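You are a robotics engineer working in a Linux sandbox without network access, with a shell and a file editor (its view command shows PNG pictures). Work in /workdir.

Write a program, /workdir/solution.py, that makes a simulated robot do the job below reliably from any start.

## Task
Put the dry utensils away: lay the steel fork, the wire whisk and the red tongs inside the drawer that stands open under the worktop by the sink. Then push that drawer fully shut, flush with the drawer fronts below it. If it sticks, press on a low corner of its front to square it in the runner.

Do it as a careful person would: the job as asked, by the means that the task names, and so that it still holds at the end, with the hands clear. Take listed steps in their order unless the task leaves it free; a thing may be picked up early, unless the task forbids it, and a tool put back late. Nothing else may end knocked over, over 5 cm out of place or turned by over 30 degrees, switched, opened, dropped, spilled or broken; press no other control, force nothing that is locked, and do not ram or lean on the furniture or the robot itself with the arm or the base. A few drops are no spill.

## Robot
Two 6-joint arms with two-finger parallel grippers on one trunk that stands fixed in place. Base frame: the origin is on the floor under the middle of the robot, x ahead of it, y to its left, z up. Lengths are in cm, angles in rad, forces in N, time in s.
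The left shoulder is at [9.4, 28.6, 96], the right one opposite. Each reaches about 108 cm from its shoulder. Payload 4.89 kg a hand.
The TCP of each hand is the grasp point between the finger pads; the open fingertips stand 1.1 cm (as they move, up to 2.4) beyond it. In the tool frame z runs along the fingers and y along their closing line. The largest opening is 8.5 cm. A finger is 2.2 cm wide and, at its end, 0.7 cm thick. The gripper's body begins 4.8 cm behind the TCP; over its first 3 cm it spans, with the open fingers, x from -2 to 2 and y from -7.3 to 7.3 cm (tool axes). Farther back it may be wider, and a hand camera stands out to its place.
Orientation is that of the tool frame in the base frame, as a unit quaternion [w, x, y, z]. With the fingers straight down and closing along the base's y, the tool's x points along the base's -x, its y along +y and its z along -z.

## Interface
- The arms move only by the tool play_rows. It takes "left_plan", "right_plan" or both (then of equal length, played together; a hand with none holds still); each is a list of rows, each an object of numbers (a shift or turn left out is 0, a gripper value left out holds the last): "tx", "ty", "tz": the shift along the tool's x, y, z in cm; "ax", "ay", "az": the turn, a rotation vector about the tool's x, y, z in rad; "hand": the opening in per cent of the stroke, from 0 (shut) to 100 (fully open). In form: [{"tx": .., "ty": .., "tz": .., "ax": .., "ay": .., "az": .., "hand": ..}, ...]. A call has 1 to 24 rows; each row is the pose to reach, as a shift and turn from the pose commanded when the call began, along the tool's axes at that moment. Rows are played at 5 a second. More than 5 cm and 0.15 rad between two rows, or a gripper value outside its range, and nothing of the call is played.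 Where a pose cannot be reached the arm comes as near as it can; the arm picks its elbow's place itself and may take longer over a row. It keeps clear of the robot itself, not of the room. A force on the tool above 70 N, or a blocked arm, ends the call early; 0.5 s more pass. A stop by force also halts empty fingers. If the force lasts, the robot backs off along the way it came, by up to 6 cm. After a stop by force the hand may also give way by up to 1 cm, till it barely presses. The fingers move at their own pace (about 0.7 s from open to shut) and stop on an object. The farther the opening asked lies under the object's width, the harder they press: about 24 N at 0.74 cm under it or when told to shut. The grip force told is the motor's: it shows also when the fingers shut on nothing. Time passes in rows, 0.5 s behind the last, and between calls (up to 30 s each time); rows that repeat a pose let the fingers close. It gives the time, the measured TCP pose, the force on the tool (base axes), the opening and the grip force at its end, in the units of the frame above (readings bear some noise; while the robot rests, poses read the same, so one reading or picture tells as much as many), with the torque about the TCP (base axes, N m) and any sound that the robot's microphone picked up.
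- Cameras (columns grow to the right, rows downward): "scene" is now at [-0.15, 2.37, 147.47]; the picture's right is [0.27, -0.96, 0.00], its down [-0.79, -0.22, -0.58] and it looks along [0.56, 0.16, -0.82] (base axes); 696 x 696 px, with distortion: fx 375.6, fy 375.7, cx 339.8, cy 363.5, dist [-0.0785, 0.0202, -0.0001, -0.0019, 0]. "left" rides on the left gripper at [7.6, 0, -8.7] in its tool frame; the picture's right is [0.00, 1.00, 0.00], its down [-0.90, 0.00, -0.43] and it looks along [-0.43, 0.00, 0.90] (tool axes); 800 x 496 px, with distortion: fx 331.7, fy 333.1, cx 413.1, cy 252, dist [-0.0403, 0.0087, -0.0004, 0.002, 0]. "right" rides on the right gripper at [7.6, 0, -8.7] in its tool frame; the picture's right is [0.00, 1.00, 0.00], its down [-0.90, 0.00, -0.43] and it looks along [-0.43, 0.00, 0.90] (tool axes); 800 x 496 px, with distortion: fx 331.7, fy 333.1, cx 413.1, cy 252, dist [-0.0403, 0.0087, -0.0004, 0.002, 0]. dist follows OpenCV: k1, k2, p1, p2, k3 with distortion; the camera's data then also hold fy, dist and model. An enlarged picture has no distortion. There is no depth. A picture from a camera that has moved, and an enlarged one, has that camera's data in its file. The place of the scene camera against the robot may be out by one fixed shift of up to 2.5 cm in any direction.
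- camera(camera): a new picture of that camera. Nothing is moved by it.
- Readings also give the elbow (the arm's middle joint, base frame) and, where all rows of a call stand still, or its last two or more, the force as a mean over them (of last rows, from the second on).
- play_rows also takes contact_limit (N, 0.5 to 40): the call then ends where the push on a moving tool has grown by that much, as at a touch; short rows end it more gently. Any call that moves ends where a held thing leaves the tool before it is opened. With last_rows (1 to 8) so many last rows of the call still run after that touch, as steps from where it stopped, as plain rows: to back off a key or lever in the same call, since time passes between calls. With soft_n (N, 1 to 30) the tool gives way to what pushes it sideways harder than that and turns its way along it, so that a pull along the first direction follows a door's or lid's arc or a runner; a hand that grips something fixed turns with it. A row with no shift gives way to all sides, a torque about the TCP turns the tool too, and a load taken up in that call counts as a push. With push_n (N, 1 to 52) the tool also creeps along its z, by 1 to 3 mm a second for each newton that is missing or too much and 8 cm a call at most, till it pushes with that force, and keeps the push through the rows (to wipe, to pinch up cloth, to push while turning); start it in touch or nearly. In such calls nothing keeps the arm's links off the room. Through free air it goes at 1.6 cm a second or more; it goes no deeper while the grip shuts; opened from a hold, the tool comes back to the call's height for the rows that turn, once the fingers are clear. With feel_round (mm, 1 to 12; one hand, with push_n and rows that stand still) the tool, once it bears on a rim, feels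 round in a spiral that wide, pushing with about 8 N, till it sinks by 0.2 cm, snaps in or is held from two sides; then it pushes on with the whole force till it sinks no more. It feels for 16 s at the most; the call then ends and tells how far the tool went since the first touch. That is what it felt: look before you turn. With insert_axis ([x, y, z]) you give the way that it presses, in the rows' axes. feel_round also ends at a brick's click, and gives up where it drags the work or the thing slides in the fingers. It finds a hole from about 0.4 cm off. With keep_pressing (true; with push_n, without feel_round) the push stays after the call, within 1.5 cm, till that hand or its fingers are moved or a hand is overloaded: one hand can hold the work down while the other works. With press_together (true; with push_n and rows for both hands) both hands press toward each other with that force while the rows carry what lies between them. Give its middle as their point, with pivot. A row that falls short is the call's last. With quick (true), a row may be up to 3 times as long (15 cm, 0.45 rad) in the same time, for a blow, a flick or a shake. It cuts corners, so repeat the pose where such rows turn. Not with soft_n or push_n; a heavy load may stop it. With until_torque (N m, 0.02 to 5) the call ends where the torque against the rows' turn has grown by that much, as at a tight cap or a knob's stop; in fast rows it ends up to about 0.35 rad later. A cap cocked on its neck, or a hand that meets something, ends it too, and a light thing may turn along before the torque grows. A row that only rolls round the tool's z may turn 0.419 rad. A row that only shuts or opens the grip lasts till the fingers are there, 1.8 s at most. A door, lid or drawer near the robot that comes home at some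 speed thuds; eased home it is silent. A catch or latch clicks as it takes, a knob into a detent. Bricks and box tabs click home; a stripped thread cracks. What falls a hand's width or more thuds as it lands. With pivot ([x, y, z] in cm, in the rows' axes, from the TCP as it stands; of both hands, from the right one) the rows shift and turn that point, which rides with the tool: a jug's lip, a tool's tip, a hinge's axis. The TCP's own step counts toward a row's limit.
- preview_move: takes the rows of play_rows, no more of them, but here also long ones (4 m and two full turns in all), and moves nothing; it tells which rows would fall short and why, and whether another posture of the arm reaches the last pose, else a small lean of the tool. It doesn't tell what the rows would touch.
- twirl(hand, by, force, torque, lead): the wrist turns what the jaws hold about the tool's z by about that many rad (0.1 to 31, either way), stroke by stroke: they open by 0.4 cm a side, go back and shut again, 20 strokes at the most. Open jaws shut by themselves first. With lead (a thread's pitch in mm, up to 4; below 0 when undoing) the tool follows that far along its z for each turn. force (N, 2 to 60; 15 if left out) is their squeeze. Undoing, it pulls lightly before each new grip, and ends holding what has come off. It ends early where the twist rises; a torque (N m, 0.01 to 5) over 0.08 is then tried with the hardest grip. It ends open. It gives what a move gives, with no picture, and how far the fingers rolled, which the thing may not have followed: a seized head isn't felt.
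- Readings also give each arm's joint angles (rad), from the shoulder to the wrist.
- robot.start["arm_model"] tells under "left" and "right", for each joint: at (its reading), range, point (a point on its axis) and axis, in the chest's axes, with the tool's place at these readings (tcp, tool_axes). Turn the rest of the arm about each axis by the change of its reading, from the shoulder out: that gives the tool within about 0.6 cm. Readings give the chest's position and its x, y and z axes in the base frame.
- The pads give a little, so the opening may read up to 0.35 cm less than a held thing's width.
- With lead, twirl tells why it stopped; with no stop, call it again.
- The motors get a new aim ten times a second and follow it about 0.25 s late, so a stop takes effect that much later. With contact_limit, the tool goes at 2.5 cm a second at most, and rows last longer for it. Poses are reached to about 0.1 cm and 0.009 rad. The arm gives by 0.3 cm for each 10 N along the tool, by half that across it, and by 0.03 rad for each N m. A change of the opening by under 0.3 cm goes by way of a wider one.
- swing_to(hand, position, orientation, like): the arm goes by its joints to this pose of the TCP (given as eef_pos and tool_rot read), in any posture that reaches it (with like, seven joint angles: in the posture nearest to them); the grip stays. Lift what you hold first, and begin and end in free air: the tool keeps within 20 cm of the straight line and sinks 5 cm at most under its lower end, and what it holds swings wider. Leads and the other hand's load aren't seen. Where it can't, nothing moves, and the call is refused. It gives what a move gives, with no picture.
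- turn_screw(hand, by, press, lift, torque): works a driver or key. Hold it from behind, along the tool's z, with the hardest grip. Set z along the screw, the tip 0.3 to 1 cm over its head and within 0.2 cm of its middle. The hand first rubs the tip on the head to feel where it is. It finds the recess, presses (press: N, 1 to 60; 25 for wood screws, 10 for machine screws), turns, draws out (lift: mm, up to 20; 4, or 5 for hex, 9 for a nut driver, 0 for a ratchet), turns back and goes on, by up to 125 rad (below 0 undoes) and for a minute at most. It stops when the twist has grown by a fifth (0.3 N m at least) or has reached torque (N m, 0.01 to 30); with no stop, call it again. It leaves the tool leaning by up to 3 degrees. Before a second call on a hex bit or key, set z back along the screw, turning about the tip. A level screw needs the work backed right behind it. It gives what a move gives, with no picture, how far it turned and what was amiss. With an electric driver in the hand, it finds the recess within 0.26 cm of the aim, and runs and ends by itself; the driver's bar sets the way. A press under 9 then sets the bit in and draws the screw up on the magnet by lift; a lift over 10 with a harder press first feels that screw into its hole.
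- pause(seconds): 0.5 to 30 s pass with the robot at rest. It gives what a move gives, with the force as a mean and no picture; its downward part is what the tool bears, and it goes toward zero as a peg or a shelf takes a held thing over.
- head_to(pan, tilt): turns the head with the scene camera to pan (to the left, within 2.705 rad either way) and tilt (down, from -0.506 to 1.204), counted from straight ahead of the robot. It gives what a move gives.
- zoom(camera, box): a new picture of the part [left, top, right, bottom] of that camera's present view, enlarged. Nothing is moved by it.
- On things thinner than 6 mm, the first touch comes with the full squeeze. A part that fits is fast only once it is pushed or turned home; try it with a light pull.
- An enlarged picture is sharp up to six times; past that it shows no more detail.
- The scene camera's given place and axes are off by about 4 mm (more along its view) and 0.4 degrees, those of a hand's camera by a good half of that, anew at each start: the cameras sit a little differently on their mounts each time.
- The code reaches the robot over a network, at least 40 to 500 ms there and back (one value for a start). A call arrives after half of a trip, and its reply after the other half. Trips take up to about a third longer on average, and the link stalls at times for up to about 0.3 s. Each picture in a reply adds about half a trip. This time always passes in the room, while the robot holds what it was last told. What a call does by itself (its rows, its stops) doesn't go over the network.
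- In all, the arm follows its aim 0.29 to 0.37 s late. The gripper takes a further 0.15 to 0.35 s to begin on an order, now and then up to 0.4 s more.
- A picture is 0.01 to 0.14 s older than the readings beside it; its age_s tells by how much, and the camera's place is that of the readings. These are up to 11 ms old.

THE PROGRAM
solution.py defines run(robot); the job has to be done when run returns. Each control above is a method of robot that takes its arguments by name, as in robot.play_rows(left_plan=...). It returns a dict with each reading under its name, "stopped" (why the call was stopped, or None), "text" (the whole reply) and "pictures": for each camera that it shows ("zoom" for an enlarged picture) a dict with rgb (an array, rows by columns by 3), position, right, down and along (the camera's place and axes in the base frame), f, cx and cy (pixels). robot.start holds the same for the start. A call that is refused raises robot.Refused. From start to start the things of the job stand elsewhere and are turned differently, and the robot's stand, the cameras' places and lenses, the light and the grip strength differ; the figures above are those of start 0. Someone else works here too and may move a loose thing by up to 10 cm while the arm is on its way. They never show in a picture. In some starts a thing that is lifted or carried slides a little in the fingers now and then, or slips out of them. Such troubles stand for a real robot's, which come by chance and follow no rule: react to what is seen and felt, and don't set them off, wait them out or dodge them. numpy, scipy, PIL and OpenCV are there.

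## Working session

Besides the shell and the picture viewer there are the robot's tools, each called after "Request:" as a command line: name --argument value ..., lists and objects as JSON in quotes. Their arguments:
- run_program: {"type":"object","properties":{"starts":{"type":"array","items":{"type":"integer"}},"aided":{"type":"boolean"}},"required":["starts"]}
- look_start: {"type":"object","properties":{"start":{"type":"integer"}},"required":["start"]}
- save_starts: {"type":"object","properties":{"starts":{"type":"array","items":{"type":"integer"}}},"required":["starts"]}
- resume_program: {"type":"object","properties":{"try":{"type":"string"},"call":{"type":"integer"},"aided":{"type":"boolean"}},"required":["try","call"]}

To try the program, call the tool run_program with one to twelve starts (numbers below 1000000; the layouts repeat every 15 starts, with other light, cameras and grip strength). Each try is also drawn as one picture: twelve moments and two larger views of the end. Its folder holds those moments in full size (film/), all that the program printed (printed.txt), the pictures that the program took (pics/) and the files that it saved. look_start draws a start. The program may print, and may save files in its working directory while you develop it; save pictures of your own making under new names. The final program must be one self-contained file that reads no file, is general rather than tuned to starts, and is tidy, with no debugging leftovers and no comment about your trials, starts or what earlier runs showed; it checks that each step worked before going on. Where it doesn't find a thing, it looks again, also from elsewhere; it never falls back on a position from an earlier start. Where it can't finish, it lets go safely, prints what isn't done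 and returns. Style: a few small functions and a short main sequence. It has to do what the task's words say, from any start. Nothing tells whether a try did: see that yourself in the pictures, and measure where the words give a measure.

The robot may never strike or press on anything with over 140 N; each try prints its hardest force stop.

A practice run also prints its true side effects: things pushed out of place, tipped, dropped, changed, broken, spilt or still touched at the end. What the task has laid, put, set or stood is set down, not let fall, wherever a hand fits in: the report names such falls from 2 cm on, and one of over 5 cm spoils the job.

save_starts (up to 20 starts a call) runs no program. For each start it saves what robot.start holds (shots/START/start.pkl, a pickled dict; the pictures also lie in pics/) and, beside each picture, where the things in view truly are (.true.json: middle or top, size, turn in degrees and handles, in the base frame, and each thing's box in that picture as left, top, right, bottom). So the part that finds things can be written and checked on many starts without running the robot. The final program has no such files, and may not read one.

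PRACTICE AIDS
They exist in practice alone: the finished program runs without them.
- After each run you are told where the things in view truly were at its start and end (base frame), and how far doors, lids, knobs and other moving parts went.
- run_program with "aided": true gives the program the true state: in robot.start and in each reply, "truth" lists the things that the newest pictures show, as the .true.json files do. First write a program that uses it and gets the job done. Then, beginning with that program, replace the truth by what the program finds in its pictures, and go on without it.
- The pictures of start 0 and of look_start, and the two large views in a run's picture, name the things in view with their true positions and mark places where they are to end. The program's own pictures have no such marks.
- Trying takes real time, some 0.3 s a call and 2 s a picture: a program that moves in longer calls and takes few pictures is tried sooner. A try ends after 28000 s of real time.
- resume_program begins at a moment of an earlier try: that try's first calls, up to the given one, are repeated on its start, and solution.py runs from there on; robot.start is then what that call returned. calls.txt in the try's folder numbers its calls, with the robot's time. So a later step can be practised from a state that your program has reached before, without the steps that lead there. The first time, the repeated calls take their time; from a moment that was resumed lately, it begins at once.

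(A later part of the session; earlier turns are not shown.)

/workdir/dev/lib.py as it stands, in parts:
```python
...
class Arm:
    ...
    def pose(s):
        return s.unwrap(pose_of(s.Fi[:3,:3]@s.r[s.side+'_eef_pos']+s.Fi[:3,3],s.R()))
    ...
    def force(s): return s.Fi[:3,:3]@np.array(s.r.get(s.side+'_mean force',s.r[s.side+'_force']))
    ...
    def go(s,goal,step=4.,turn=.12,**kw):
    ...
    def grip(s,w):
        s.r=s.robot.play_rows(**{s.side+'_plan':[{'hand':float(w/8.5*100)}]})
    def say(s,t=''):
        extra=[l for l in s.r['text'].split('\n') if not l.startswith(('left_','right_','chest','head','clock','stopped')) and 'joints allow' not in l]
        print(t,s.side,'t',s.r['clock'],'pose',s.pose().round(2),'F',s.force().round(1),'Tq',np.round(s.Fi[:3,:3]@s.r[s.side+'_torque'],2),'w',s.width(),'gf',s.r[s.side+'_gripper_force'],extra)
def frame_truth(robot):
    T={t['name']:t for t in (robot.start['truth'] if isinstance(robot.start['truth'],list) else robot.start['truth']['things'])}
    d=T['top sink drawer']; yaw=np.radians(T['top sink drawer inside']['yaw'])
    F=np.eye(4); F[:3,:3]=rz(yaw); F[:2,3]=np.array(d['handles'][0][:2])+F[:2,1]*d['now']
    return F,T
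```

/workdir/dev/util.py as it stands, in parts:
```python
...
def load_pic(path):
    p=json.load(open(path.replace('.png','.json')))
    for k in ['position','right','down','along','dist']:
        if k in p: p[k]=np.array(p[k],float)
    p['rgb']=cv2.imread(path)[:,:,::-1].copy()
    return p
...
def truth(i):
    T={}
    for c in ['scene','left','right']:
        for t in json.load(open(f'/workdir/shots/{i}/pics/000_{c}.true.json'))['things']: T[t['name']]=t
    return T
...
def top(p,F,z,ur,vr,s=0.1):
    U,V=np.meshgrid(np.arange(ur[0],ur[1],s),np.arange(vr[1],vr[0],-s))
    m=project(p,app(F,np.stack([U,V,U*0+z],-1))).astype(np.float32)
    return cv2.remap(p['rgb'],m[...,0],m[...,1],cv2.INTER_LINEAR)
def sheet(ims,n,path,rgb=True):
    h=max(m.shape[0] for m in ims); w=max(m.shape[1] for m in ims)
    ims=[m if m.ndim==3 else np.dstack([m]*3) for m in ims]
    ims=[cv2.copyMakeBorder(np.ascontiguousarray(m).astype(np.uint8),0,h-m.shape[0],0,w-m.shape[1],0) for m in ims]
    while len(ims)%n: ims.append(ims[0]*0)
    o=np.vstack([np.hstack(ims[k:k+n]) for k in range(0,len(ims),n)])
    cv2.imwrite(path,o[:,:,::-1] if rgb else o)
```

Request:
run_program --starts '[0,1,2,4,5,6,18,33]' --aided true

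```text
start 0: the program ran to its end; ended at 21 s after 6 calls; force stops 0; side effects: sink u3 drawer4 is still touched; picture: runs/004_start0/film.png
truly, at the start (base frame, cm): fork middle [55.6, 54.2, 92.1], turned 126.0 degrees; top sink drawer inside top [59.2, 18.4, 76.8], turned -45.0 degrees; whisk middle [64.2, 22.6, 93.7], turned 173.0 degrees; tongs middle [41.7, 39.7, 92.5], turned -33.0 degrees; top sink drawer middle [54.5, 13.7, 78.7], slid to 30.0 (shut 0.0, open 47.5); dish rack middle [89.8, 37.5, 97.3], turned -45.0 degrees; sponge middle [58.0, 69.3, 92.6]; dish brush middle [74.2, 67.2, 93.0], turned 25.0 degrees; washing-up liquid middle [69.3, 83.4, 102.2], turned -45.0 degrees; second sink drawer middle [75.7, 34.9, 64.1], slid to 0.0 (shut 0.0, open 47.5)
truly, at the end (base frame, cm): fork middle [55.6, 54.2, 92.1], turned 126.0 degrees; whisk middle [64.2, 22.6, 93.7], turned 173.0 degrees; tongs middle [41.7, 39.7, 92.5], turned -33.0 degrees; top sink drawer middle [75.7, 34.9, 78.7], slid to -0.0 (shut 0.0, open 47.5); dish rack middle [89.8, 37.5, 97.3], turned -45.0 degrees; sponge middle [58.0, 69.3, 92.6]; dish brush middle [74.2, 67.2, 93.0], turned 25.0 degrees; second sink drawer middle [75.7, 34.9, 64.1], slid to 0.0 (shut 0.0, open 47.5); washing-up liquid middle [69.3, 83.4, 102.2], turned -45.0 degrees; third sink drawer middle [75.7, 34.9, 49.6], slid to 0.0 (shut 0.0, open 47.5)
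truly, parts that move: top sink drawer slides from 0 (shut) to 475 (open) mm: 300 at the start, -0 to 300 on the way, -0 at the end; second sink drawer slides from 0 (shut) to 475 (open) mm: 0 at the start, 0 to 0 on the way, 0 at the end; third sink drawer slides from 0 (shut) to 475 (open) mm: 0 at the start, 0 to 0 on the way, 0 at the end
push right t 14.7 pose [-13.   -10.06  80.79   0.8    0.     1.57] F [-2.9 -3.2  0.2] Tq [0.01 0.06 0.06] w 0.03 gf 14.1 []
STOP stopped in row 14 (right hand): the force on the tool changed by as much as
push right t 20.4 pose [-12.92   1.36  80.97   0.8   -0.     1.57] F [ 0.6 -3.   0.1] Tq [-0.01 -0.    0.  ] w 0.03 gf 14.1 ['heard: click']
[-0.0]

start 1: the program ran to its end; ended at 20 s after 6 calls; force stops 0; side effects: sink u3 drawer4 is still touched; picture: runs/004_start1/film.png
truly, at the start (base frame, cm): fork middle [72.1, 32.1, 92.1], turned 130.0 degrees; top sink drawer inside top [80.4, -2.8, 76.8], turned -45.0 degrees; whisk middle [88.6, 0.8, 93.7], turned 138.0 degrees; tongs middle [59.0, 25.9, 92.5], turned 123.0 degrees; top sink drawer middle [75.7, -7.5, 78.7], slid to 30.0 (shut 0.0, open 47.5); sponge middle [79.2, 48.1, 92.6]
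truly, at the end (base frame, cm): fork middle [72.1, 32.1, 92.1], turned 130.0 degrees; whisk middle [88.6, 0.8, 93.7], turned 138.0 degrees; tongs middle [59.0, 25.9, 92.5], turned 123.0 degrees; top sink drawer middle [97.0, 13.7, 78.7], slid to -0.0 (shut 0.0, open 47.5); second sink drawer middle [97.0, 13.7, 64.1], slid to 0.0 (shut 0.0, open 47.5); third sink drawer middle [97.0, 13.7, 49.6], slid to 0.0 (shut 0.0, open 47.5); dish rack middle [111.0, 16.3, 97.3], turned -45.0 degrees; sponge middle [79.2, 48.1, 92.6]
truly, parts that move: top sink drawer slides from 0 (shut) to 475 (open) mm: 300 at the start, -0 to 300 on the way, -0 at the end; second sink drawer slides from 0 (shut) to 475 (open) mm: 0 at the start, 0 to 0 on the way, 0 at the end; third sink drawer slides from 0 (shut) to 475 (open) mm: 0 at the start, 0 to 0 on the way, 0 at the end
push right t 14.1 pose [-12.9   -9.98  80.82   0.8    0.     1.57] F [-0.5 -3.3  0.1] Tq [-0.04 -0.02  0.03] w 0.0 gf 9.4 []
STOP stopped in row 13 (right hand): the force on the tool changed by as much as
push right t 19.8 pose [-12.85   1.35  81.03   0.8    0.     1.57] F [-0.6 -2.3  1.5] Tq [-0.01 -0.    0.04] w 0.0 gf 9.9 ['heard: click']
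[-0.0]

start 2: the program ran to its end; ended at 21 s after 6 calls; force stops 0; side effects: sink u3 drawer4 is still touched; picture: runs/004_start2/film.png
truly, at the start (base frame, cm): fork middle [77.4, 28.1, 92.1], turned -42.0 degrees; top sink drawer inside top [80.4, -2.8, 76.8], turned -45.0 degrees; whisk middle [94.5, -8.9, 93.7], turned -67.0 degrees; tongs middle [67.0, 28.6, 92.5], turned 129.0 degrees; top sink drawer middle [75.7, -7.5, 78.7], slid to 30.0 (shut 0.0, open 47.5); tap lever middle [71.1, 82.5, 98.2], turned to 0.0 degrees (shut 0.0, open 40.0); sponge middle [79.2, 48.1, 92.6]
truly, at the end (base frame, cm): fork middle [77.4, 28.1, 92.1], turned -42.0 degrees; whisk middle [94.5, -8.9, 93.7], turned -67.0 degrees; tongs middle [67.0, 28.6, 92.5], turned 129.0 degrees; top sink drawer middle [96.9, 13.8, 78.7], slid to -0.0 (shut 0.0, open 47.5); second sink drawer middle [96.9, 13.8, 64.1], slid to 0.0 (shut 0.0, open 47.5); third sink drawer middle [96.9, 13.8, 49.6], slid to 0.0 (shut 0.0, open 47.5); tap lever middle [71.1, 82.5, 98.2], turned to 0.0 degrees (shut 0.0, open 40.0); sponge middle [79.2, 48.1, 92.6]; dish rack middle [111.0, 16.3, 97.3], turned -45.0 degrees
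truly, parts that move: top sink drawer slides from 0 (shut) to 475 (open) mm: 300 at the start, -0 to 300 on the way, -0 at the end; tap lever turns from 0 (shut) to 40 (open) degrees: 0 at the start, 0 to 0 on the way, 0 at the end; second sink drawer slides from 0 (shut) to 475 (open) mm: 0 at the start, 0 to 0 on the way, 0 at the end; third sink drawer slides from 0 (shut) to 475 (open) mm: 0 at the start, 0 to 0 on the way, 0 at the end
push right t 14.8 pose [-13.07 -10.22  81.04   0.8    0.     1.58] F [-0.2 -3.6  0.3] Tq [-0.03 -0.    0.  ] w 0.01 gf 35.1 []
STOP stopped in row 14 (right hand): the force on the tool changed by as much as
push right t 20.7 pose [-13.     1.31  81.23   0.8    0.     1.57] F [ 1.1 -1.8 -1. ] Tq [-0.01 -0.02  0.  ] w 0.01 gf 34.9 ['heard: click']
[-0.0]

start 4: the program ran to its end; ended at 20 s after 6 calls; force stops 0; side effects: sink u3 drawer4 is still touched; picture: runs/004_start4/film.png
truly, at the start (base frame, cm): fork middle [60.2, 53.7, 92.1], turned -53.0 degrees; top sink drawer inside top [59.2, 18.4, 76.8], turned -45.0 degrees; whisk middle [69.2, 17.3, 93.7], turned 119.0 degrees; tongs middle [47.6, 37.8, 92.5], turned 104.0 degrees; top sink drawer middle [54.5, 13.7, 78.7], slid to 30.0 (shut 0.0, open 47.5); sponge middle [58.0, 69.3, 92.6]
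truly, at the end (base frame, cm): fork middle [60.2, 53.7, 92.1], turned -53.0 degrees; whisk middle [69.2, 17.3, 93.7], turned 119.0 degrees; tongs middle [47.6, 37.8, 92.5], turned 104.0 degrees; top sink drawer middle [75.7, 34.9, 78.7], slid to -0.0 (shut 0.0, open 47.5); second sink drawer middle [75.7, 34.9, 64.1], slid to 0.0 (shut 0.0, open 47.5); sponge middle [58.0, 69.3, 92.6]; third sink drawer middle [75.7, 34.9, 49.6], slid to 0.0 (shut 0.0, open 47.5); dish rack middle [89.8, 37.5, 97.3], turned -45.0 degrees
truly, parts that move: top sink drawer slides from 0 (shut) to 475 (open) mm: 300 at the start, -0 to 300 on the way, -0 at the end; second sink drawer slides from 0 (shut) to 475 (open) mm: 0 at the start, 0 to 0 on the way, 0 at the end; third sink drawer slides from 0 (shut) to 475 (open) mm: 0 at the start, 0 to 0 on the way, 0 at the end
push right t 14.2 pose [-13.07 -10.12  80.95   0.79   0.     1.57] F [-0.4 -3.7  0.2] Tq [-0.05 -0.01  0.01] w 0.0 gf 18.2 []
STOP stopped in row 14 (right hand): the force on the tool changed by as much as
push right t 20.0 pose [-13.12   1.35  81.15   0.81   0.     1.57] F [ 1.8 -3.7  1.6] Tq [ 0.01 -0.03 -0.04] w 0.0 gf 18.2 ['heard: click']
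[-0.0]

start 5: the program ran to its end; ended at 20 s after 6 calls; force stops 0; side effects: sink u3 drawer4 is still touched; picture: runs/004_start5/film.png
truly, at the start (base frame, cm): fork middle [81.9, 1.3, 92.1], turned 85.0 degrees; top sink drawer inside top [59.9, -23.9, 76.8], turned -90.0 degrees; whisk middle [63.6, -30.4, 93.7], turned -101.0 degrees; tongs middle [69.0, 10.9, 92.7], turned 82.0 degrees; top sink drawer middle [53.3, -23.9, 78.7], slid to 30.0 (shut 0.0, open 47.5)
truly, at the end (base frame, cm): fork middle [81.9, 1.3, 92.1], turned 85.0 degrees; whisk middle [63.6, -30.4, 93.7], turned -101.0 degrees; tongs middle [69.0, 10.9, 92.7], turned 82.0 degrees; top sink drawer middle [83.3, -23.9, 78.7], slid to -0.0 (shut 0.0, open 47.5); second sink drawer middle [83.3, -23.9, 64.1], slid to 0.0 (shut 0.0, open 47.5); third sink drawer middle [83.3, -23.9, 49.6], slid to 0.0 (shut 0.0, open 47.5); dish rack middle [95.0, -32.0, 97.3], turned -90.0 degrees; sponge middle [95.0, 13.0, 92.6]
truly, parts that move: top sink drawer slides from 0 (shut) to 475 (open) mm: 300 at the start, -0 to 300 on the way, -0 at the end; second sink drawer slides from 0 (shut) to 475 (open) mm: 0 at the start, 0 to 0 on the way, 0 at the end; third sink drawer slides from 0 (shut) to 475 (open) mm: 0 at the start, 0 to 0 on the way, 0 at the end
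push right t 14.2 pose [-12.97 -10.35  81.14   0.8   -0.     1.57] F [ 2.5 -2.7 -0.5] Tq [-0.03 -0.03 -0.04] w 0.0 gf 11.9 []
STOP stopped in row 14 (right hand): the force on the tool changed by as much as
push right t 20.0 pose [-12.96   1.32  81.24   0.8    0.     1.57] F [ 0.4 -0.6  0.2] Tq [-0.01  0.01 -0.02] w 0.0 gf 12.1 ['heard: click']
[-0.0]

start 6: the program ran to its end; ended at 20 s after 6 calls; force stops 0; side effects: sink u3 drawer4 is still touched; picture: runs/004_start6/film.png
truly, at the start (base frame, cm): fork middle [88.8, 2.2, 92.1], turned 98.0 degrees; top sink drawer inside top [69.9, -23.9, 76.8], turned -90.0 degrees; whisk middle [73.5, -31.6, 93.7], turned -75.0 degrees; tongs middle [74.8, 11.7, 92.7], turned -114.0 degrees; top sink drawer middle [63.3, -23.9, 78.7], slid to 30.0 (shut 0.0, open 47.5)
truly, at the end (base frame, cm): fork middle [88.8, 2.2, 92.1], turned 98.0 degrees; whisk middle [73.5, -31.6, 93.7], turned -75.0 degrees; tongs middle [74.8, 11.7, 92.7], turned -114.0 degrees; top sink drawer middle [93.3, -23.9, 78.7], slid to -0.0 (shut 0.0, open 47.5); second sink drawer middle [93.3, -23.9, 64.1], slid to 0.0 (shut 0.0, open 47.5); third sink drawer middle [93.3, -23.9, 49.6], slid to 0.0 (shut 0.0, open 47.5); dish rack middle [105.0, -32.0, 97.3], turned -90.0 degrees; sponge middle [105.0, 13.0, 92.6]
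truly, parts that move: top sink drawer slides from 0 (shut) to 475 (open) mm: 300 at the start, -0 to 300 on the way, -0 at the end; second sink drawer slides from 0 (shut) to 475 (open) mm: 0 at the start, 0 to 0 on the way, 0 at the end; third sink drawer slides from 0 (shut) to 475 (open) mm: 0 at the start, 0 to 0 on the way, 0 at the end
push right t 13.9 pose [-13.09 -10.01  80.88   0.79  -0.     1.57] F [-0.5 -3.6  0.8] Tq [-0.03  0.04  0.03] w 0.0 gf 30.1 []
STOP stopped in row 14 (right hand): the force on the tool changed by as much as
push right t 19.6 pose [-13.07   1.33  81.04   0.79  -0.     1.57] F [ 0.7 -0.3  0.2] Tq [-0.03 -0.04 -0.01] w 0.0 gf 29.9 ['heard: click']
[-0.0]

start 18: the program ran to its end; ended at 21 s after 6 calls; force stops 0; side effects: sink u3 drawer4 is still touched; picture: runs/004_start18/film.png
truly, at the start (base frame, cm): fork middle [86.5, -4.9, 92.1], turned 70.0 degrees; top sink drawer inside top [64.9, -28.9, 76.8], turned -90.0 degrees; whisk middle [72.7, -41.7, 93.7], turned -71.0 degrees; tongs middle [76.2, -1.0, 92.5], turned 90.0 degrees; top sink drawer middle [58.3, -28.9, 78.7], slid to 30.0 (shut 0.0, open 47.5)
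truly, at the end (base frame, cm): fork middle [86.5, -4.9, 92.1], turned 70.0 degrees; tongs middle [76.2, -1.0, 92.5], turned 90.0 degrees; top sink drawer middle [88.3, -28.9, 78.7], slid to -0.0 (shut 0.0, open 47.5); second sink drawer middle [88.3, -28.9, 64.1], slid to 0.0 (shut 0.0, open 47.5); third sink drawer middle [88.3, -28.9, 49.6], slid to 0.0 (shut 0.0, open 47.5); dish rack middle [100.0, -37.0, 97.3], turned -90.0 degrees; sponge middle [100.0, 8.0, 92.6]
truly, parts that move: top sink drawer slides from 0 (shut) to 475 (open) mm: 300 at the start, -0 to 300 on the way, -0 at the end; second sink drawer slides from 0 (shut) to 475 (open) mm: 0 at the start, 0 to 0 on the way, 0 at the end; third sink drawer slides from 0 (shut) to 475 (open) mm: 0 at the start, 0 to 0 on the way, 0 at the end
push right t 14.8 pose [-13.06 -10.04  80.8    0.8    0.     1.57] F [-1.1 -3.4  0. ] Tq [-0.04 -0.01  0.03] w 0.02 gf 19.9 []
STOP stopped in row 14 (right hand): the force on the tool changed by as much as
push right t 20.6 pose [-13.09   1.31  80.97   0.8    0.     1.57] F [-0.1 -2.5  0.3] Tq [ 0.02 -0.02 -0.02] w 0.02 gf 19.8 ['heard: click']
[-0.0]

start 33: the program ran to its end; ended at 20 s after 6 calls; force stops 0; side effects: sink u3 drawer4 is still touched; picture: runs/004_start33/film.png
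truly, at the start (base frame, cm): fork middle [86.5, -4.9, 92.1], turned 70.0 degrees; top sink drawer inside top [64.9, -28.9, 76.8], turned -90.0 degrees; whisk middle [72.7, -41.7, 93.7], turned -71.0 degrees; tongs middle [76.2, -1.0, 92.5], turned 90.0 degrees; top sink drawer middle [58.3, -28.9, 78.7], slid to 30.0 (shut 0.0, open 47.5)
truly, at the end (base frame, cm): fork middle [86.5, -4.9, 92.1], turned 70.0 degrees; whisk middle [72.7, -41.7, 93.7], turned -71.0 degrees; tongs middle [76.2, -1.0, 92.5], turned 90.0 degrees; top sink drawer middle [88.3, -28.9, 78.7], slid to -0.0 (shut 0.0, open 47.5); second sink drawer middle [88.3, -28.9, 64.1], slid to 0.0 (shut 0.0, open 47.5); third sink drawer middle [88.3, -28.9, 49.6], slid to 0.0 (shut 0.0, open 47.5); dish rack middle [100.0, -37.0, 97.3], turned -90.0 degrees; sponge middle [100.0, 8.0, 92.6]
truly, parts that move: top sink drawer slides from 0 (shut) to 475 (open) mm: 300 at the start, -0 to 300 on the way, -0 at the end; second sink drawer slides from 0 (shut) to 475 (open) mm: 0 at the start, 0 to 0 on the way, 0 at the end; third sink drawer slides from 0 (shut) to 475 (open) mm: 0 at the start, 0 to 0 on the way, 0 at the end
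push right t 14.3 pose [-13.04 -10.06  81.01   0.79  -0.     1.57] F [-0.5 -4.2  1.3] Tq [-0.06 -0.03  0.04] w 0.01 gf 14.1 []
STOP stopped in row 14 (right hand): the force on the tool changed by as much as
push right t 20.2 pose [-13.04   1.32  81.     0.8   -0.     1.57] F [ 0.4 -1.1  0. ] Tq [ 0.02 -0.05  0.01] w 0.01 gf 14.3 ['heard: click']
[-0.0]
```

```bash
cd /workdir; cat > solution.py <<'E'
import sys; sys.path.insert(0,'/workdir/dev')
from lib import *
def wrench(a,robot,t=12):
    r=robot.pause(seconds=t); a.r=r; f=a.force(); q=[]
    for _ in range(12):
        r=robot.pause(seconds=.5); q.append(r['right_torque'])
    return f, a.Fi[:3,:3]@np.mean(q,0)
def run(robot):
    F,T=frame_truth(robot); a=Arm(robot,'right',F); l=Arm(robot,'left',F)
    l.go([-75,-15,118,0,0,1.57]); a.r=l.r
    a.go([5,-5,115,0,0,1.57])
    for n,w in [('fork',3.5),('whisk',5),('tongs',8.5)]:
        t=T[n]; c=a.Fi[:3,:3]@t['centre']+a.Fi[:3,3]; g=a.Fi[:3,:3]@t['handles'][0]+a.Fi[:3,3]
        y=np.radians(t['yaw'])-np.arctan2(F[1,0],F[0,0]); print(n,c,g,y)
        y=y%np.pi
        if y<.1: y+=np.pi
        d=np.array([np.cos(y),np.sin(y),0]); s=np.array([-d[1],d[0],0])
        y2=y-np.pi/2 if y>np.pi/2+.3 else y+np.pi/2
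        d2=np.array([np.cos(y2),np.sin(y2),0])
        a.go([*(c+d2*5+[0,0,17]),0,0,y2]); robot.camera(camera='right'); robot.zoom(camera='right',box=[140,0,680,330])
        a.go([*(c+[0,0,14]),0,0,y]); robot.camera(camera='right')
        a.grip(w)
        a.go([g[0],g[1],97,0,0,y]); robot.camera(camera='right')
        a.go([g[0],g[1],91,0,0,y],step=.5,contact_limit=4); a.say('touch')
        p=a.pose(); p[2]+=.5 if n!='tongs' else 1.5; a.go(p); a.grip(0); a.say('grip'); robot.camera(camera='right')
        q=p.copy(); q[2]+=6; a.go(q,step=1); a.say('lifted'); robot.camera(camera='right')
        print(wrench(a,robot))
        robot.zoom(camera='scene',box=[50,170,470,400])
        p[2]-=1; a.go(p,step=.5,contact_limit=3); a.say('down'); a.grip(w); p[2]=112; a.go(p); a.grip(8.5)
    robot.camera(camera='scene')
E
```

```text
(no output)
```

Request:
run_program --starts '[7]' --aided true

```text
start 7: the program ran to its end; ended at 175 s after 99 calls; force stops 0; side effects: none; picture: runs/005_start7/film.png
truly, at the start (base frame, cm): fork middle [67.2, -6.4, 92.1], turned 8.0 degrees; top sink drawer inside top [49.9, -23.9, 76.8], turned -90.0 degrees; whisk middle [55.5, -32.1, 93.7], turned -102.0 degrees; tongs middle [58.5, 12.2, 92.7], turned -93.0 degrees; top sink drawer middle [43.3, -23.9, 78.7], slid to 30.0 (shut 0.0, open 47.5); sponge middle [85.0, 13.0, 92.6]
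truly, at the end (base frame, cm): fork middle [67.3, -6.3, 92.1], turned 8.0 degrees; top sink drawer inside top [49.9, -23.9, 76.8], turned -90.0 degrees; whisk middle [55.5, -32.1, 93.7], turned -102.0 degrees; tongs middle [58.7, 12.1, 92.7], turned -91.0 degrees; top sink drawer middle [43.3, -23.9, 78.7], slid to 30.0 (shut 0.0, open 47.5); sponge middle [85.0, 13.0, 92.6]
truly, parts that move: top sink drawer slides from 0 (shut) to 475 (open) mm: 300 at the start, 300 to 300 on the way, 300 at the end; second sink drawer slides from 0 (shut) to 475 (open) mm: 0 at the start, 0 to 0 on the way, 0 at the end
fork [-17.5  18.4  92.1] [-17.1  15.7  91.7] 1.7104226669544427
STOP stopped in row 10 (right hand): the force on the tool changed by as much as
touch right t 19.7 pose [-17.1   15.72  93.28   0.    -0.     1.71] F [0.4 1.1 0.9] Tq [0.   0.01 0.01] w 3.46 gf 0.0 []
grip right t 22.4 pose [-17.    15.67  93.82   0.    -0.     1.71] F [0.1 0.2 0. ] Tq [-0.03 -0.02 -0.01] w 0.91 gf 38.6 []
lifted right t 24.8 pose [-17.05  15.69  99.71  -0.    -0.     1.71] F [ 0.1 -0.1 -0.7] Tq [0.   0.01 0.03] w 0.91 gf 38.3 []
(array([ 0.  ,  0.  , -0.51]), array([-0.01916667,  0.01083333, -0.00666667]))
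STOP stopped in row 14 (right hand): the force on the tool changed by as much as
down right t 56.5 pose [-17.18  15.79  93.83   0.    -0.     1.71] F [-0.1 -0.2  0.7] Tq [-0.03 -0.01  0.  ] w 0.91 gf 38.6 []
whisk [ 8.2  6.7 93.7] [ 0.3  8.1 92.4] -0.20943951023931984
STOP stopped in row 10 (right hand): the force on the tool changed by as much as
touch right t 75.0 pose [ 0.32  8.17 93.09 -0.    0.    2.94] F [ 0.1 -0.6 -0.4] Tq [ 0.02  0.04 -0.02] w 5.02 gf 0.2 []
grip right t 77.7 pose [ 0.24  8.19 93.59 -0.    0.    2.94] F [-0.  -0.1  0.1] Tq [ 0.02 -0.05  0.04] w 2.01 gf 38.3 []
lifted right t 80.2 pose [ 0.38  8.1  99.61 -0.    0.    2.94] F [-0.  -0.6 -0.8] Tq [-0.02  0.01 -0.01] w 2.01 gf 39.1 []
(array([-0.02, -0.04, -0.76]), array([ 0.01166667,  0.04333333, -0.00583333]))
STOP stopped in row 14 (right hand): the force on the tool changed by as much as
down right t 111.9 pose [ 0.33  8.2  93.58 -0.    0.    2.94] F [-0.6  0.3  0.8] Tq [ 0.    0.1  -0.05] w 2.01 gf 38.8 []
tongs [-36.1   9.7  92.7] [-39.4   8.4  92.7] -0.05235987755983018
STOP stopped in row 13 (right hand): the force on the tool changed by as much as
touch right t 130.9 pose [-39.36   8.47  92.1    0.     0.     3.09] F [-0.6  0.9  2.1] Tq [-0.08 -0.02 -0.01] w 8.55 gf 0.1 []
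grip right t 135.0 pose [-39.35   8.4   93.57  -0.     0.     3.09] F [ 0.1 -0.1  0.8] Tq [-0.01  0.05  0.01] w 1.33 gf 37.7 []
lifted right t 137.6 pose [-39.4    8.47  99.53  -0.     0.     3.09] F [-0.5 -0.2  0.1] Tq [ 0.02  0.03 -0.04] w 1.33 gf 37.2 []
(array([-0.  , -0.02, -1.24]), array([-0.005     ,  0.0525    , -0.00583333]))
STOP stopped in row 14 (right hand): the force on the tool changed by as much as
down right t 169.2 pose [-39.33   8.47  93.58   0.01   0.     3.09] F [0.4 0.8 1.5] Tq [-0.04  0.05 -0.01] w 1.33 gf 37.0 []
```

```bash
cd /workdir/dev; ls ../runs/005_start7/pics/*.png | xargs -n1 basename | tr '\n' ' '; python3 -c "
from util import *
fs=sorted(glob.glob('../runs/005_start7/pics/*_right.png'))[1:]
ims=[cv2.resize(load_pic(f)['rgb'],None,fx=.66,fy=.66,interpolation=cv2.INTER_AREA) for f in fs]
sheet([ims[j*5+i] for i in range(5) for j in range(3)],3,'../pics/a.png')
fs=sorted(glob.glob('../runs/005_start7/pics/*_zoom.png'))
ims=[load_pic(f)['rgb'] for f in fs]; print([m.shape for m in ims])
sheet([cv2.resize(m,None,fx=.8,fy=.8,interpolation=cv2.INTER_AREA) for m in ims[::2]+ims[1::2]],3,'../pics/b.png')"
```

```text
000_left.png 000_right.png 000_scene.png 005_right.png 006_zoom.png 008_right.png 012_right.png 017_right.png 019_right.png 036_zoom.png 044_right.png 045_zoom.png 048_right.png 051_right.png 056_right.png 059_right.png 076_zoom.png 084_right.png 085_zoom.png 087_right.png 091_right.png 096_right.png 098_right.png 114_zoom.png 120_scene.png [(499, 800, 3), (696, 696, 3), (499, 800, 3), (696, 696, 3), (499, 800, 3), (696, 696, 3)]
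```

View /workdir/pics/a.png

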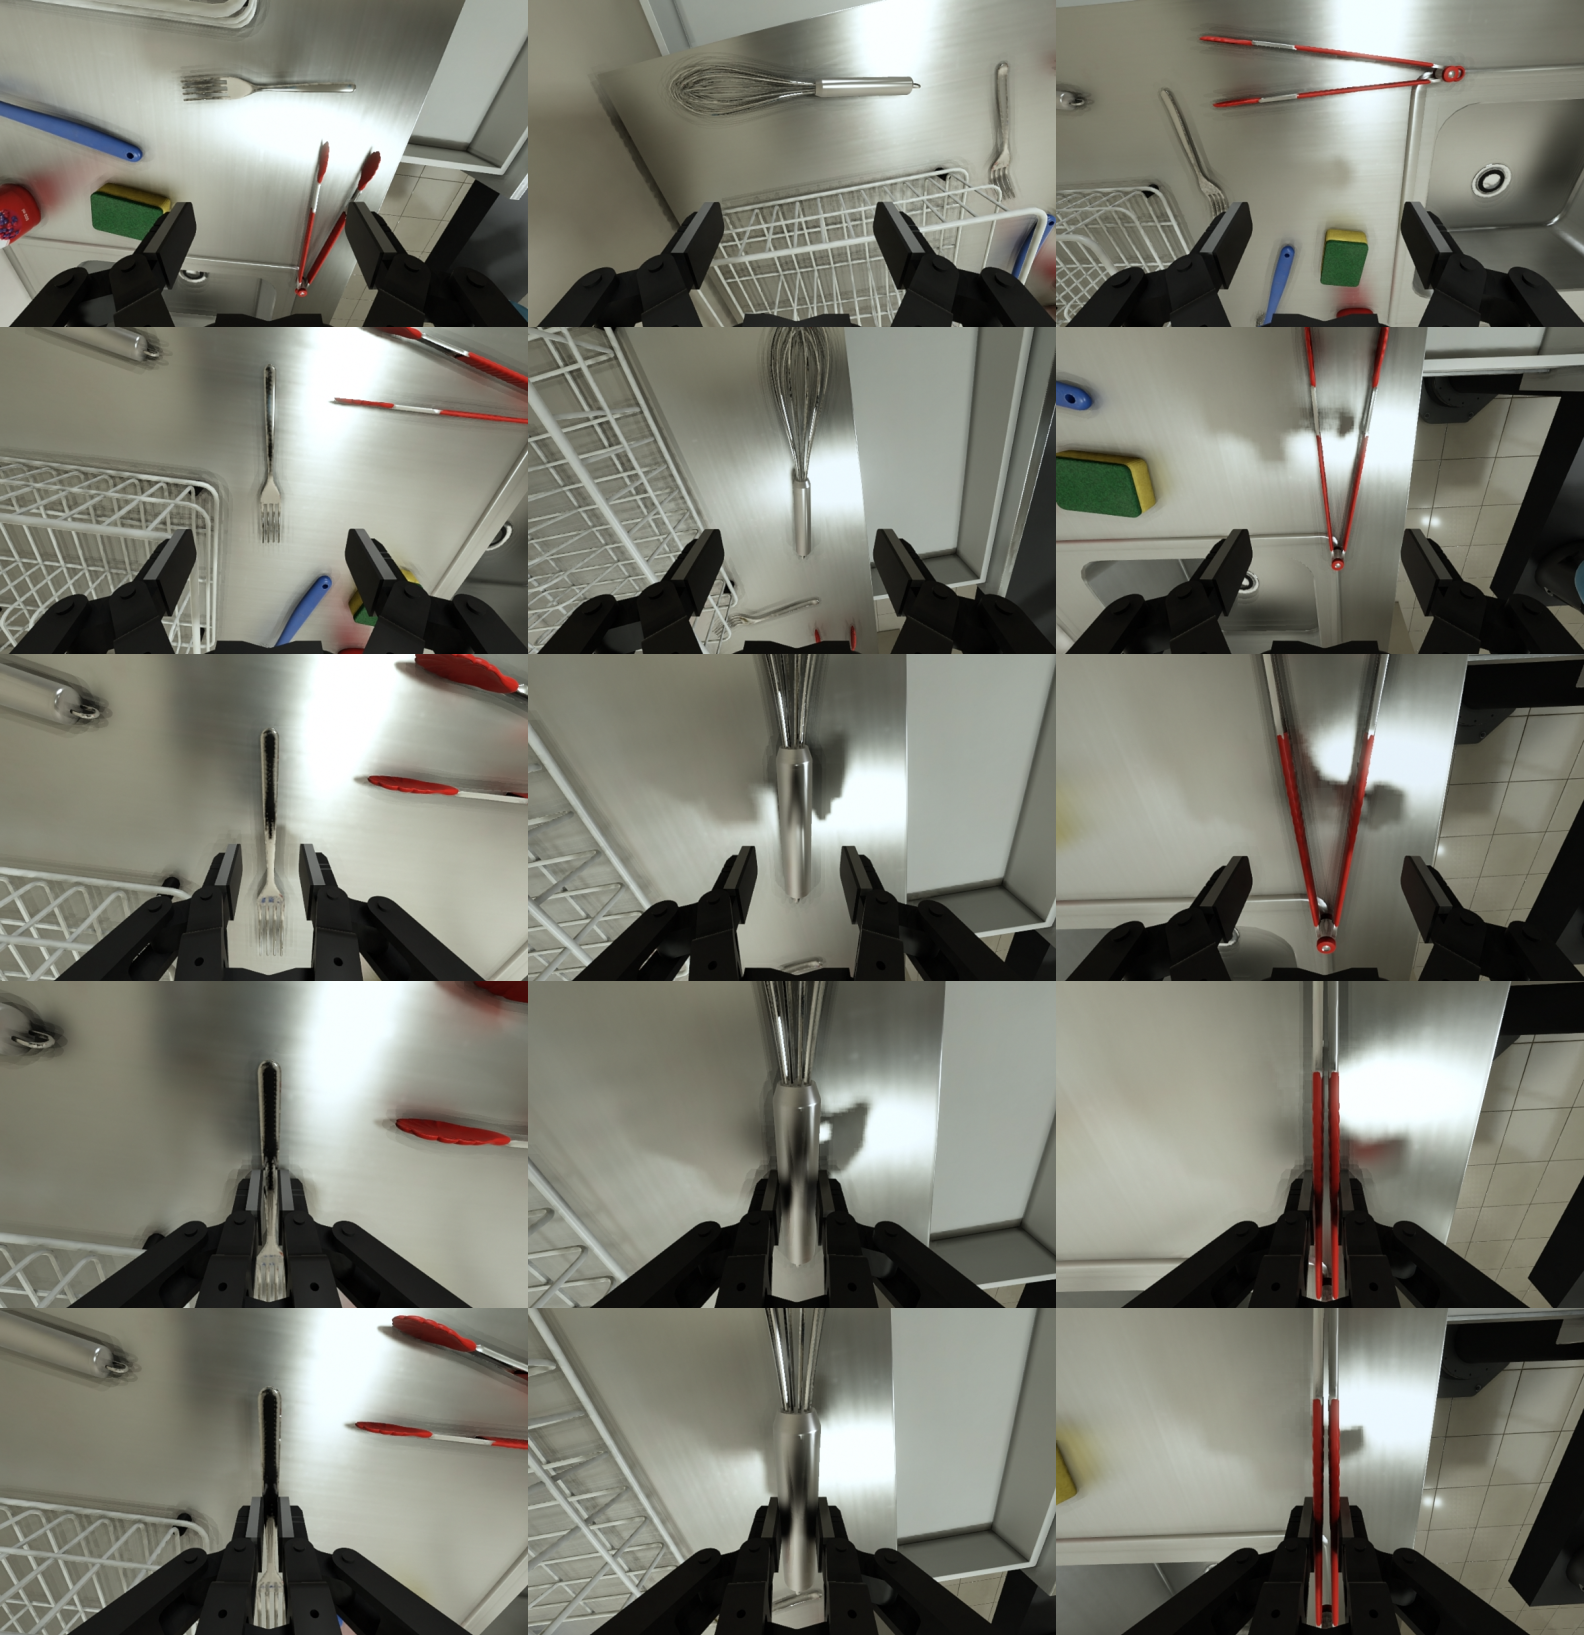

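View /workdir/pics/b.png

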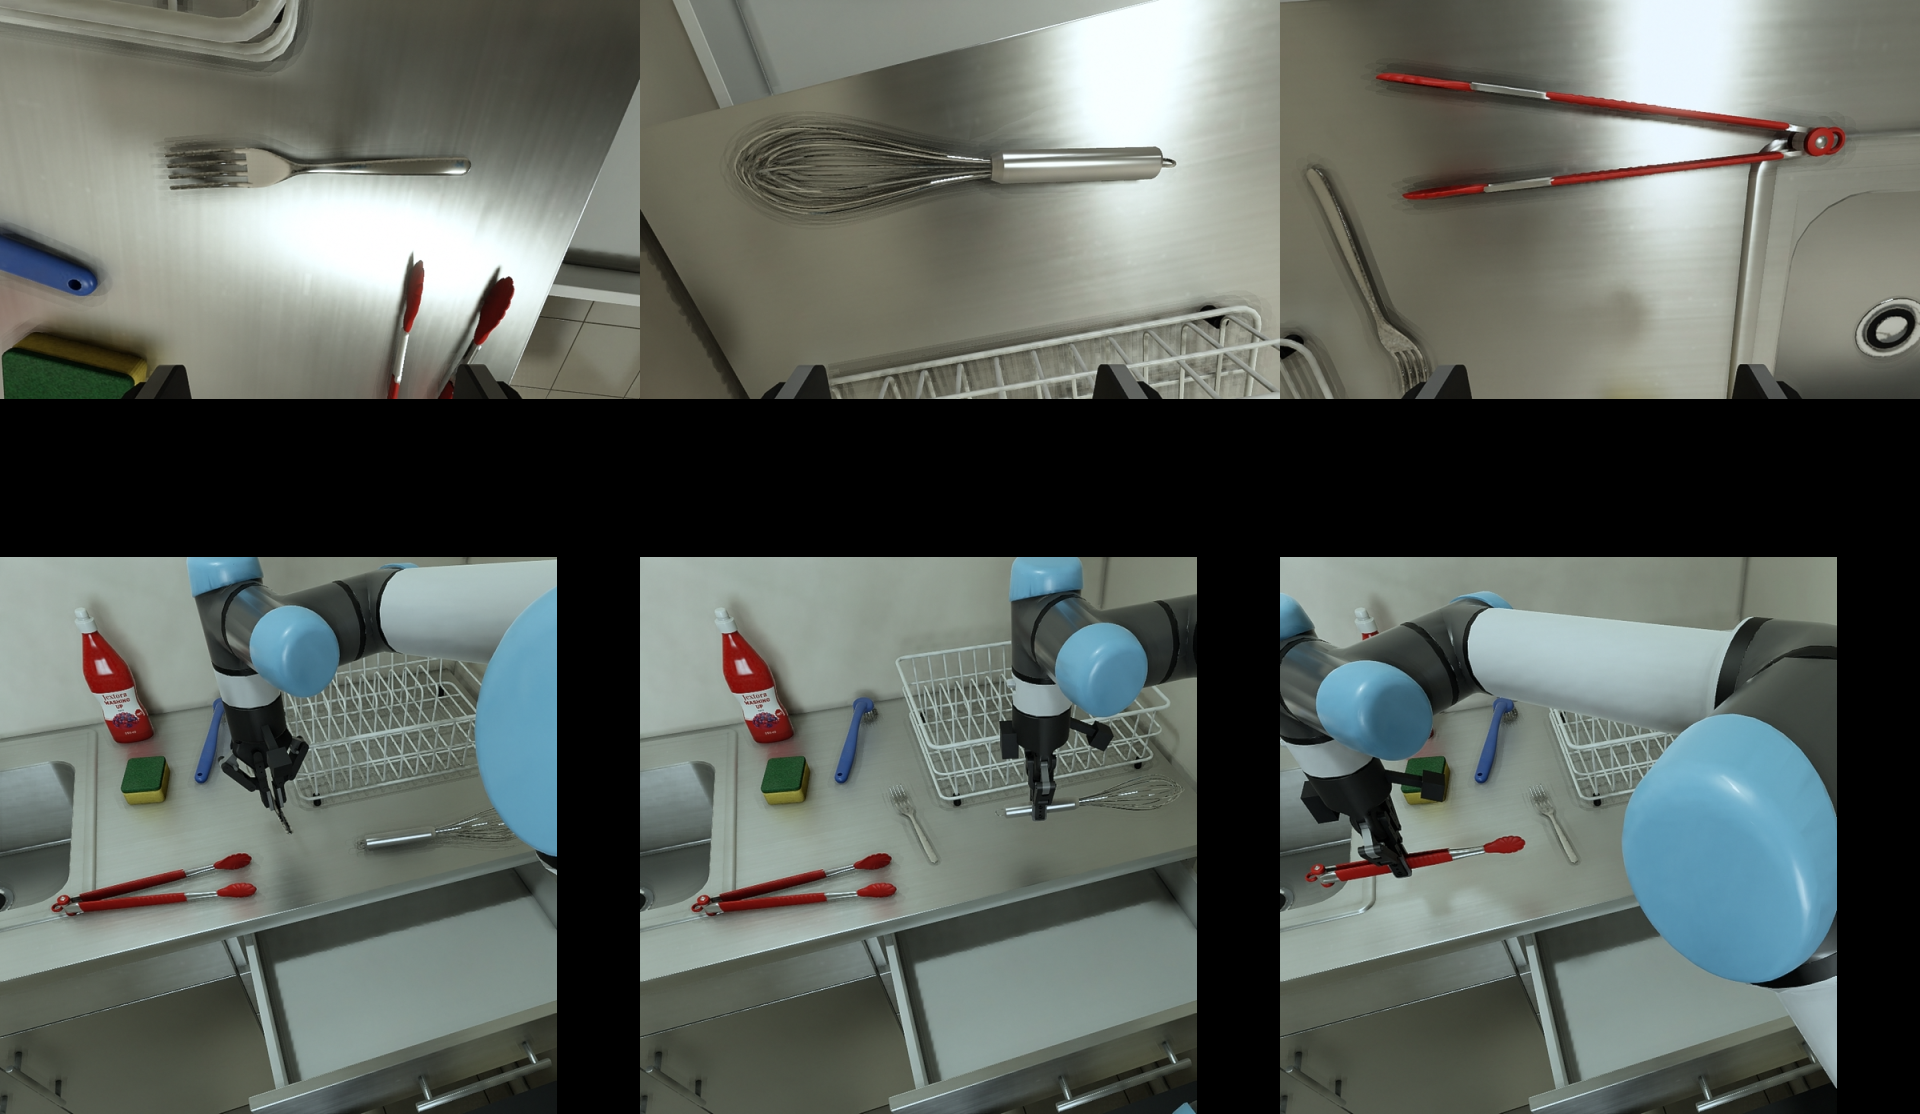

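```bash
cd /workdir/dev; cat > shape.py <<'E'
from util import *
T=truth(7); R='../runs/005_start7/pics/'
def objF(t):
    y=np.radians(t['yaw']); F=np.eye(4); F[:2,:2]=[[np.cos(y),-np.sin(y)],[np.sin(y),np.cos(y)]]; F[:2,3]=t['centre'][:2]; return F
def grid(im,ur,vr,s):
    for a in range(ur[0],ur[1],2):
        x=int((a-ur[0])/s); im[::5,x]=(255,255,0); cv2.putText(im,str(a),(x,10),0,.4,(255,255,0))
    for a in range(vr[0],vr[1]):
        if a>vr[0]: y=int((vr[1]-a)/s); im[y,::8]=(255,255,0); cv2.putText(im,str(a),(0,y),0,.4,(255,255,0))
    return im
ims=[]
for n,f,z,vr in [('fork','006_zoom',91.7,(-3,3)),('fork','008_right',91.7,(-3,3)),('whisk','045_zoom',92.8,(-4,4)),('tongs','085_zoom',93.5,(-8,4))]:
    ims.append(grid(top(load_pic(R+f+'.png'),objF(T[n]),z,(-18,18),vr,.025),(-18,18),vr,.025))
# side profile from the scene zooms
cv2.imwrite('../pics/a.png',np.vstack(ims)[:,:,::-1])
E
python3 shape.py
```

```text
(no output)
```

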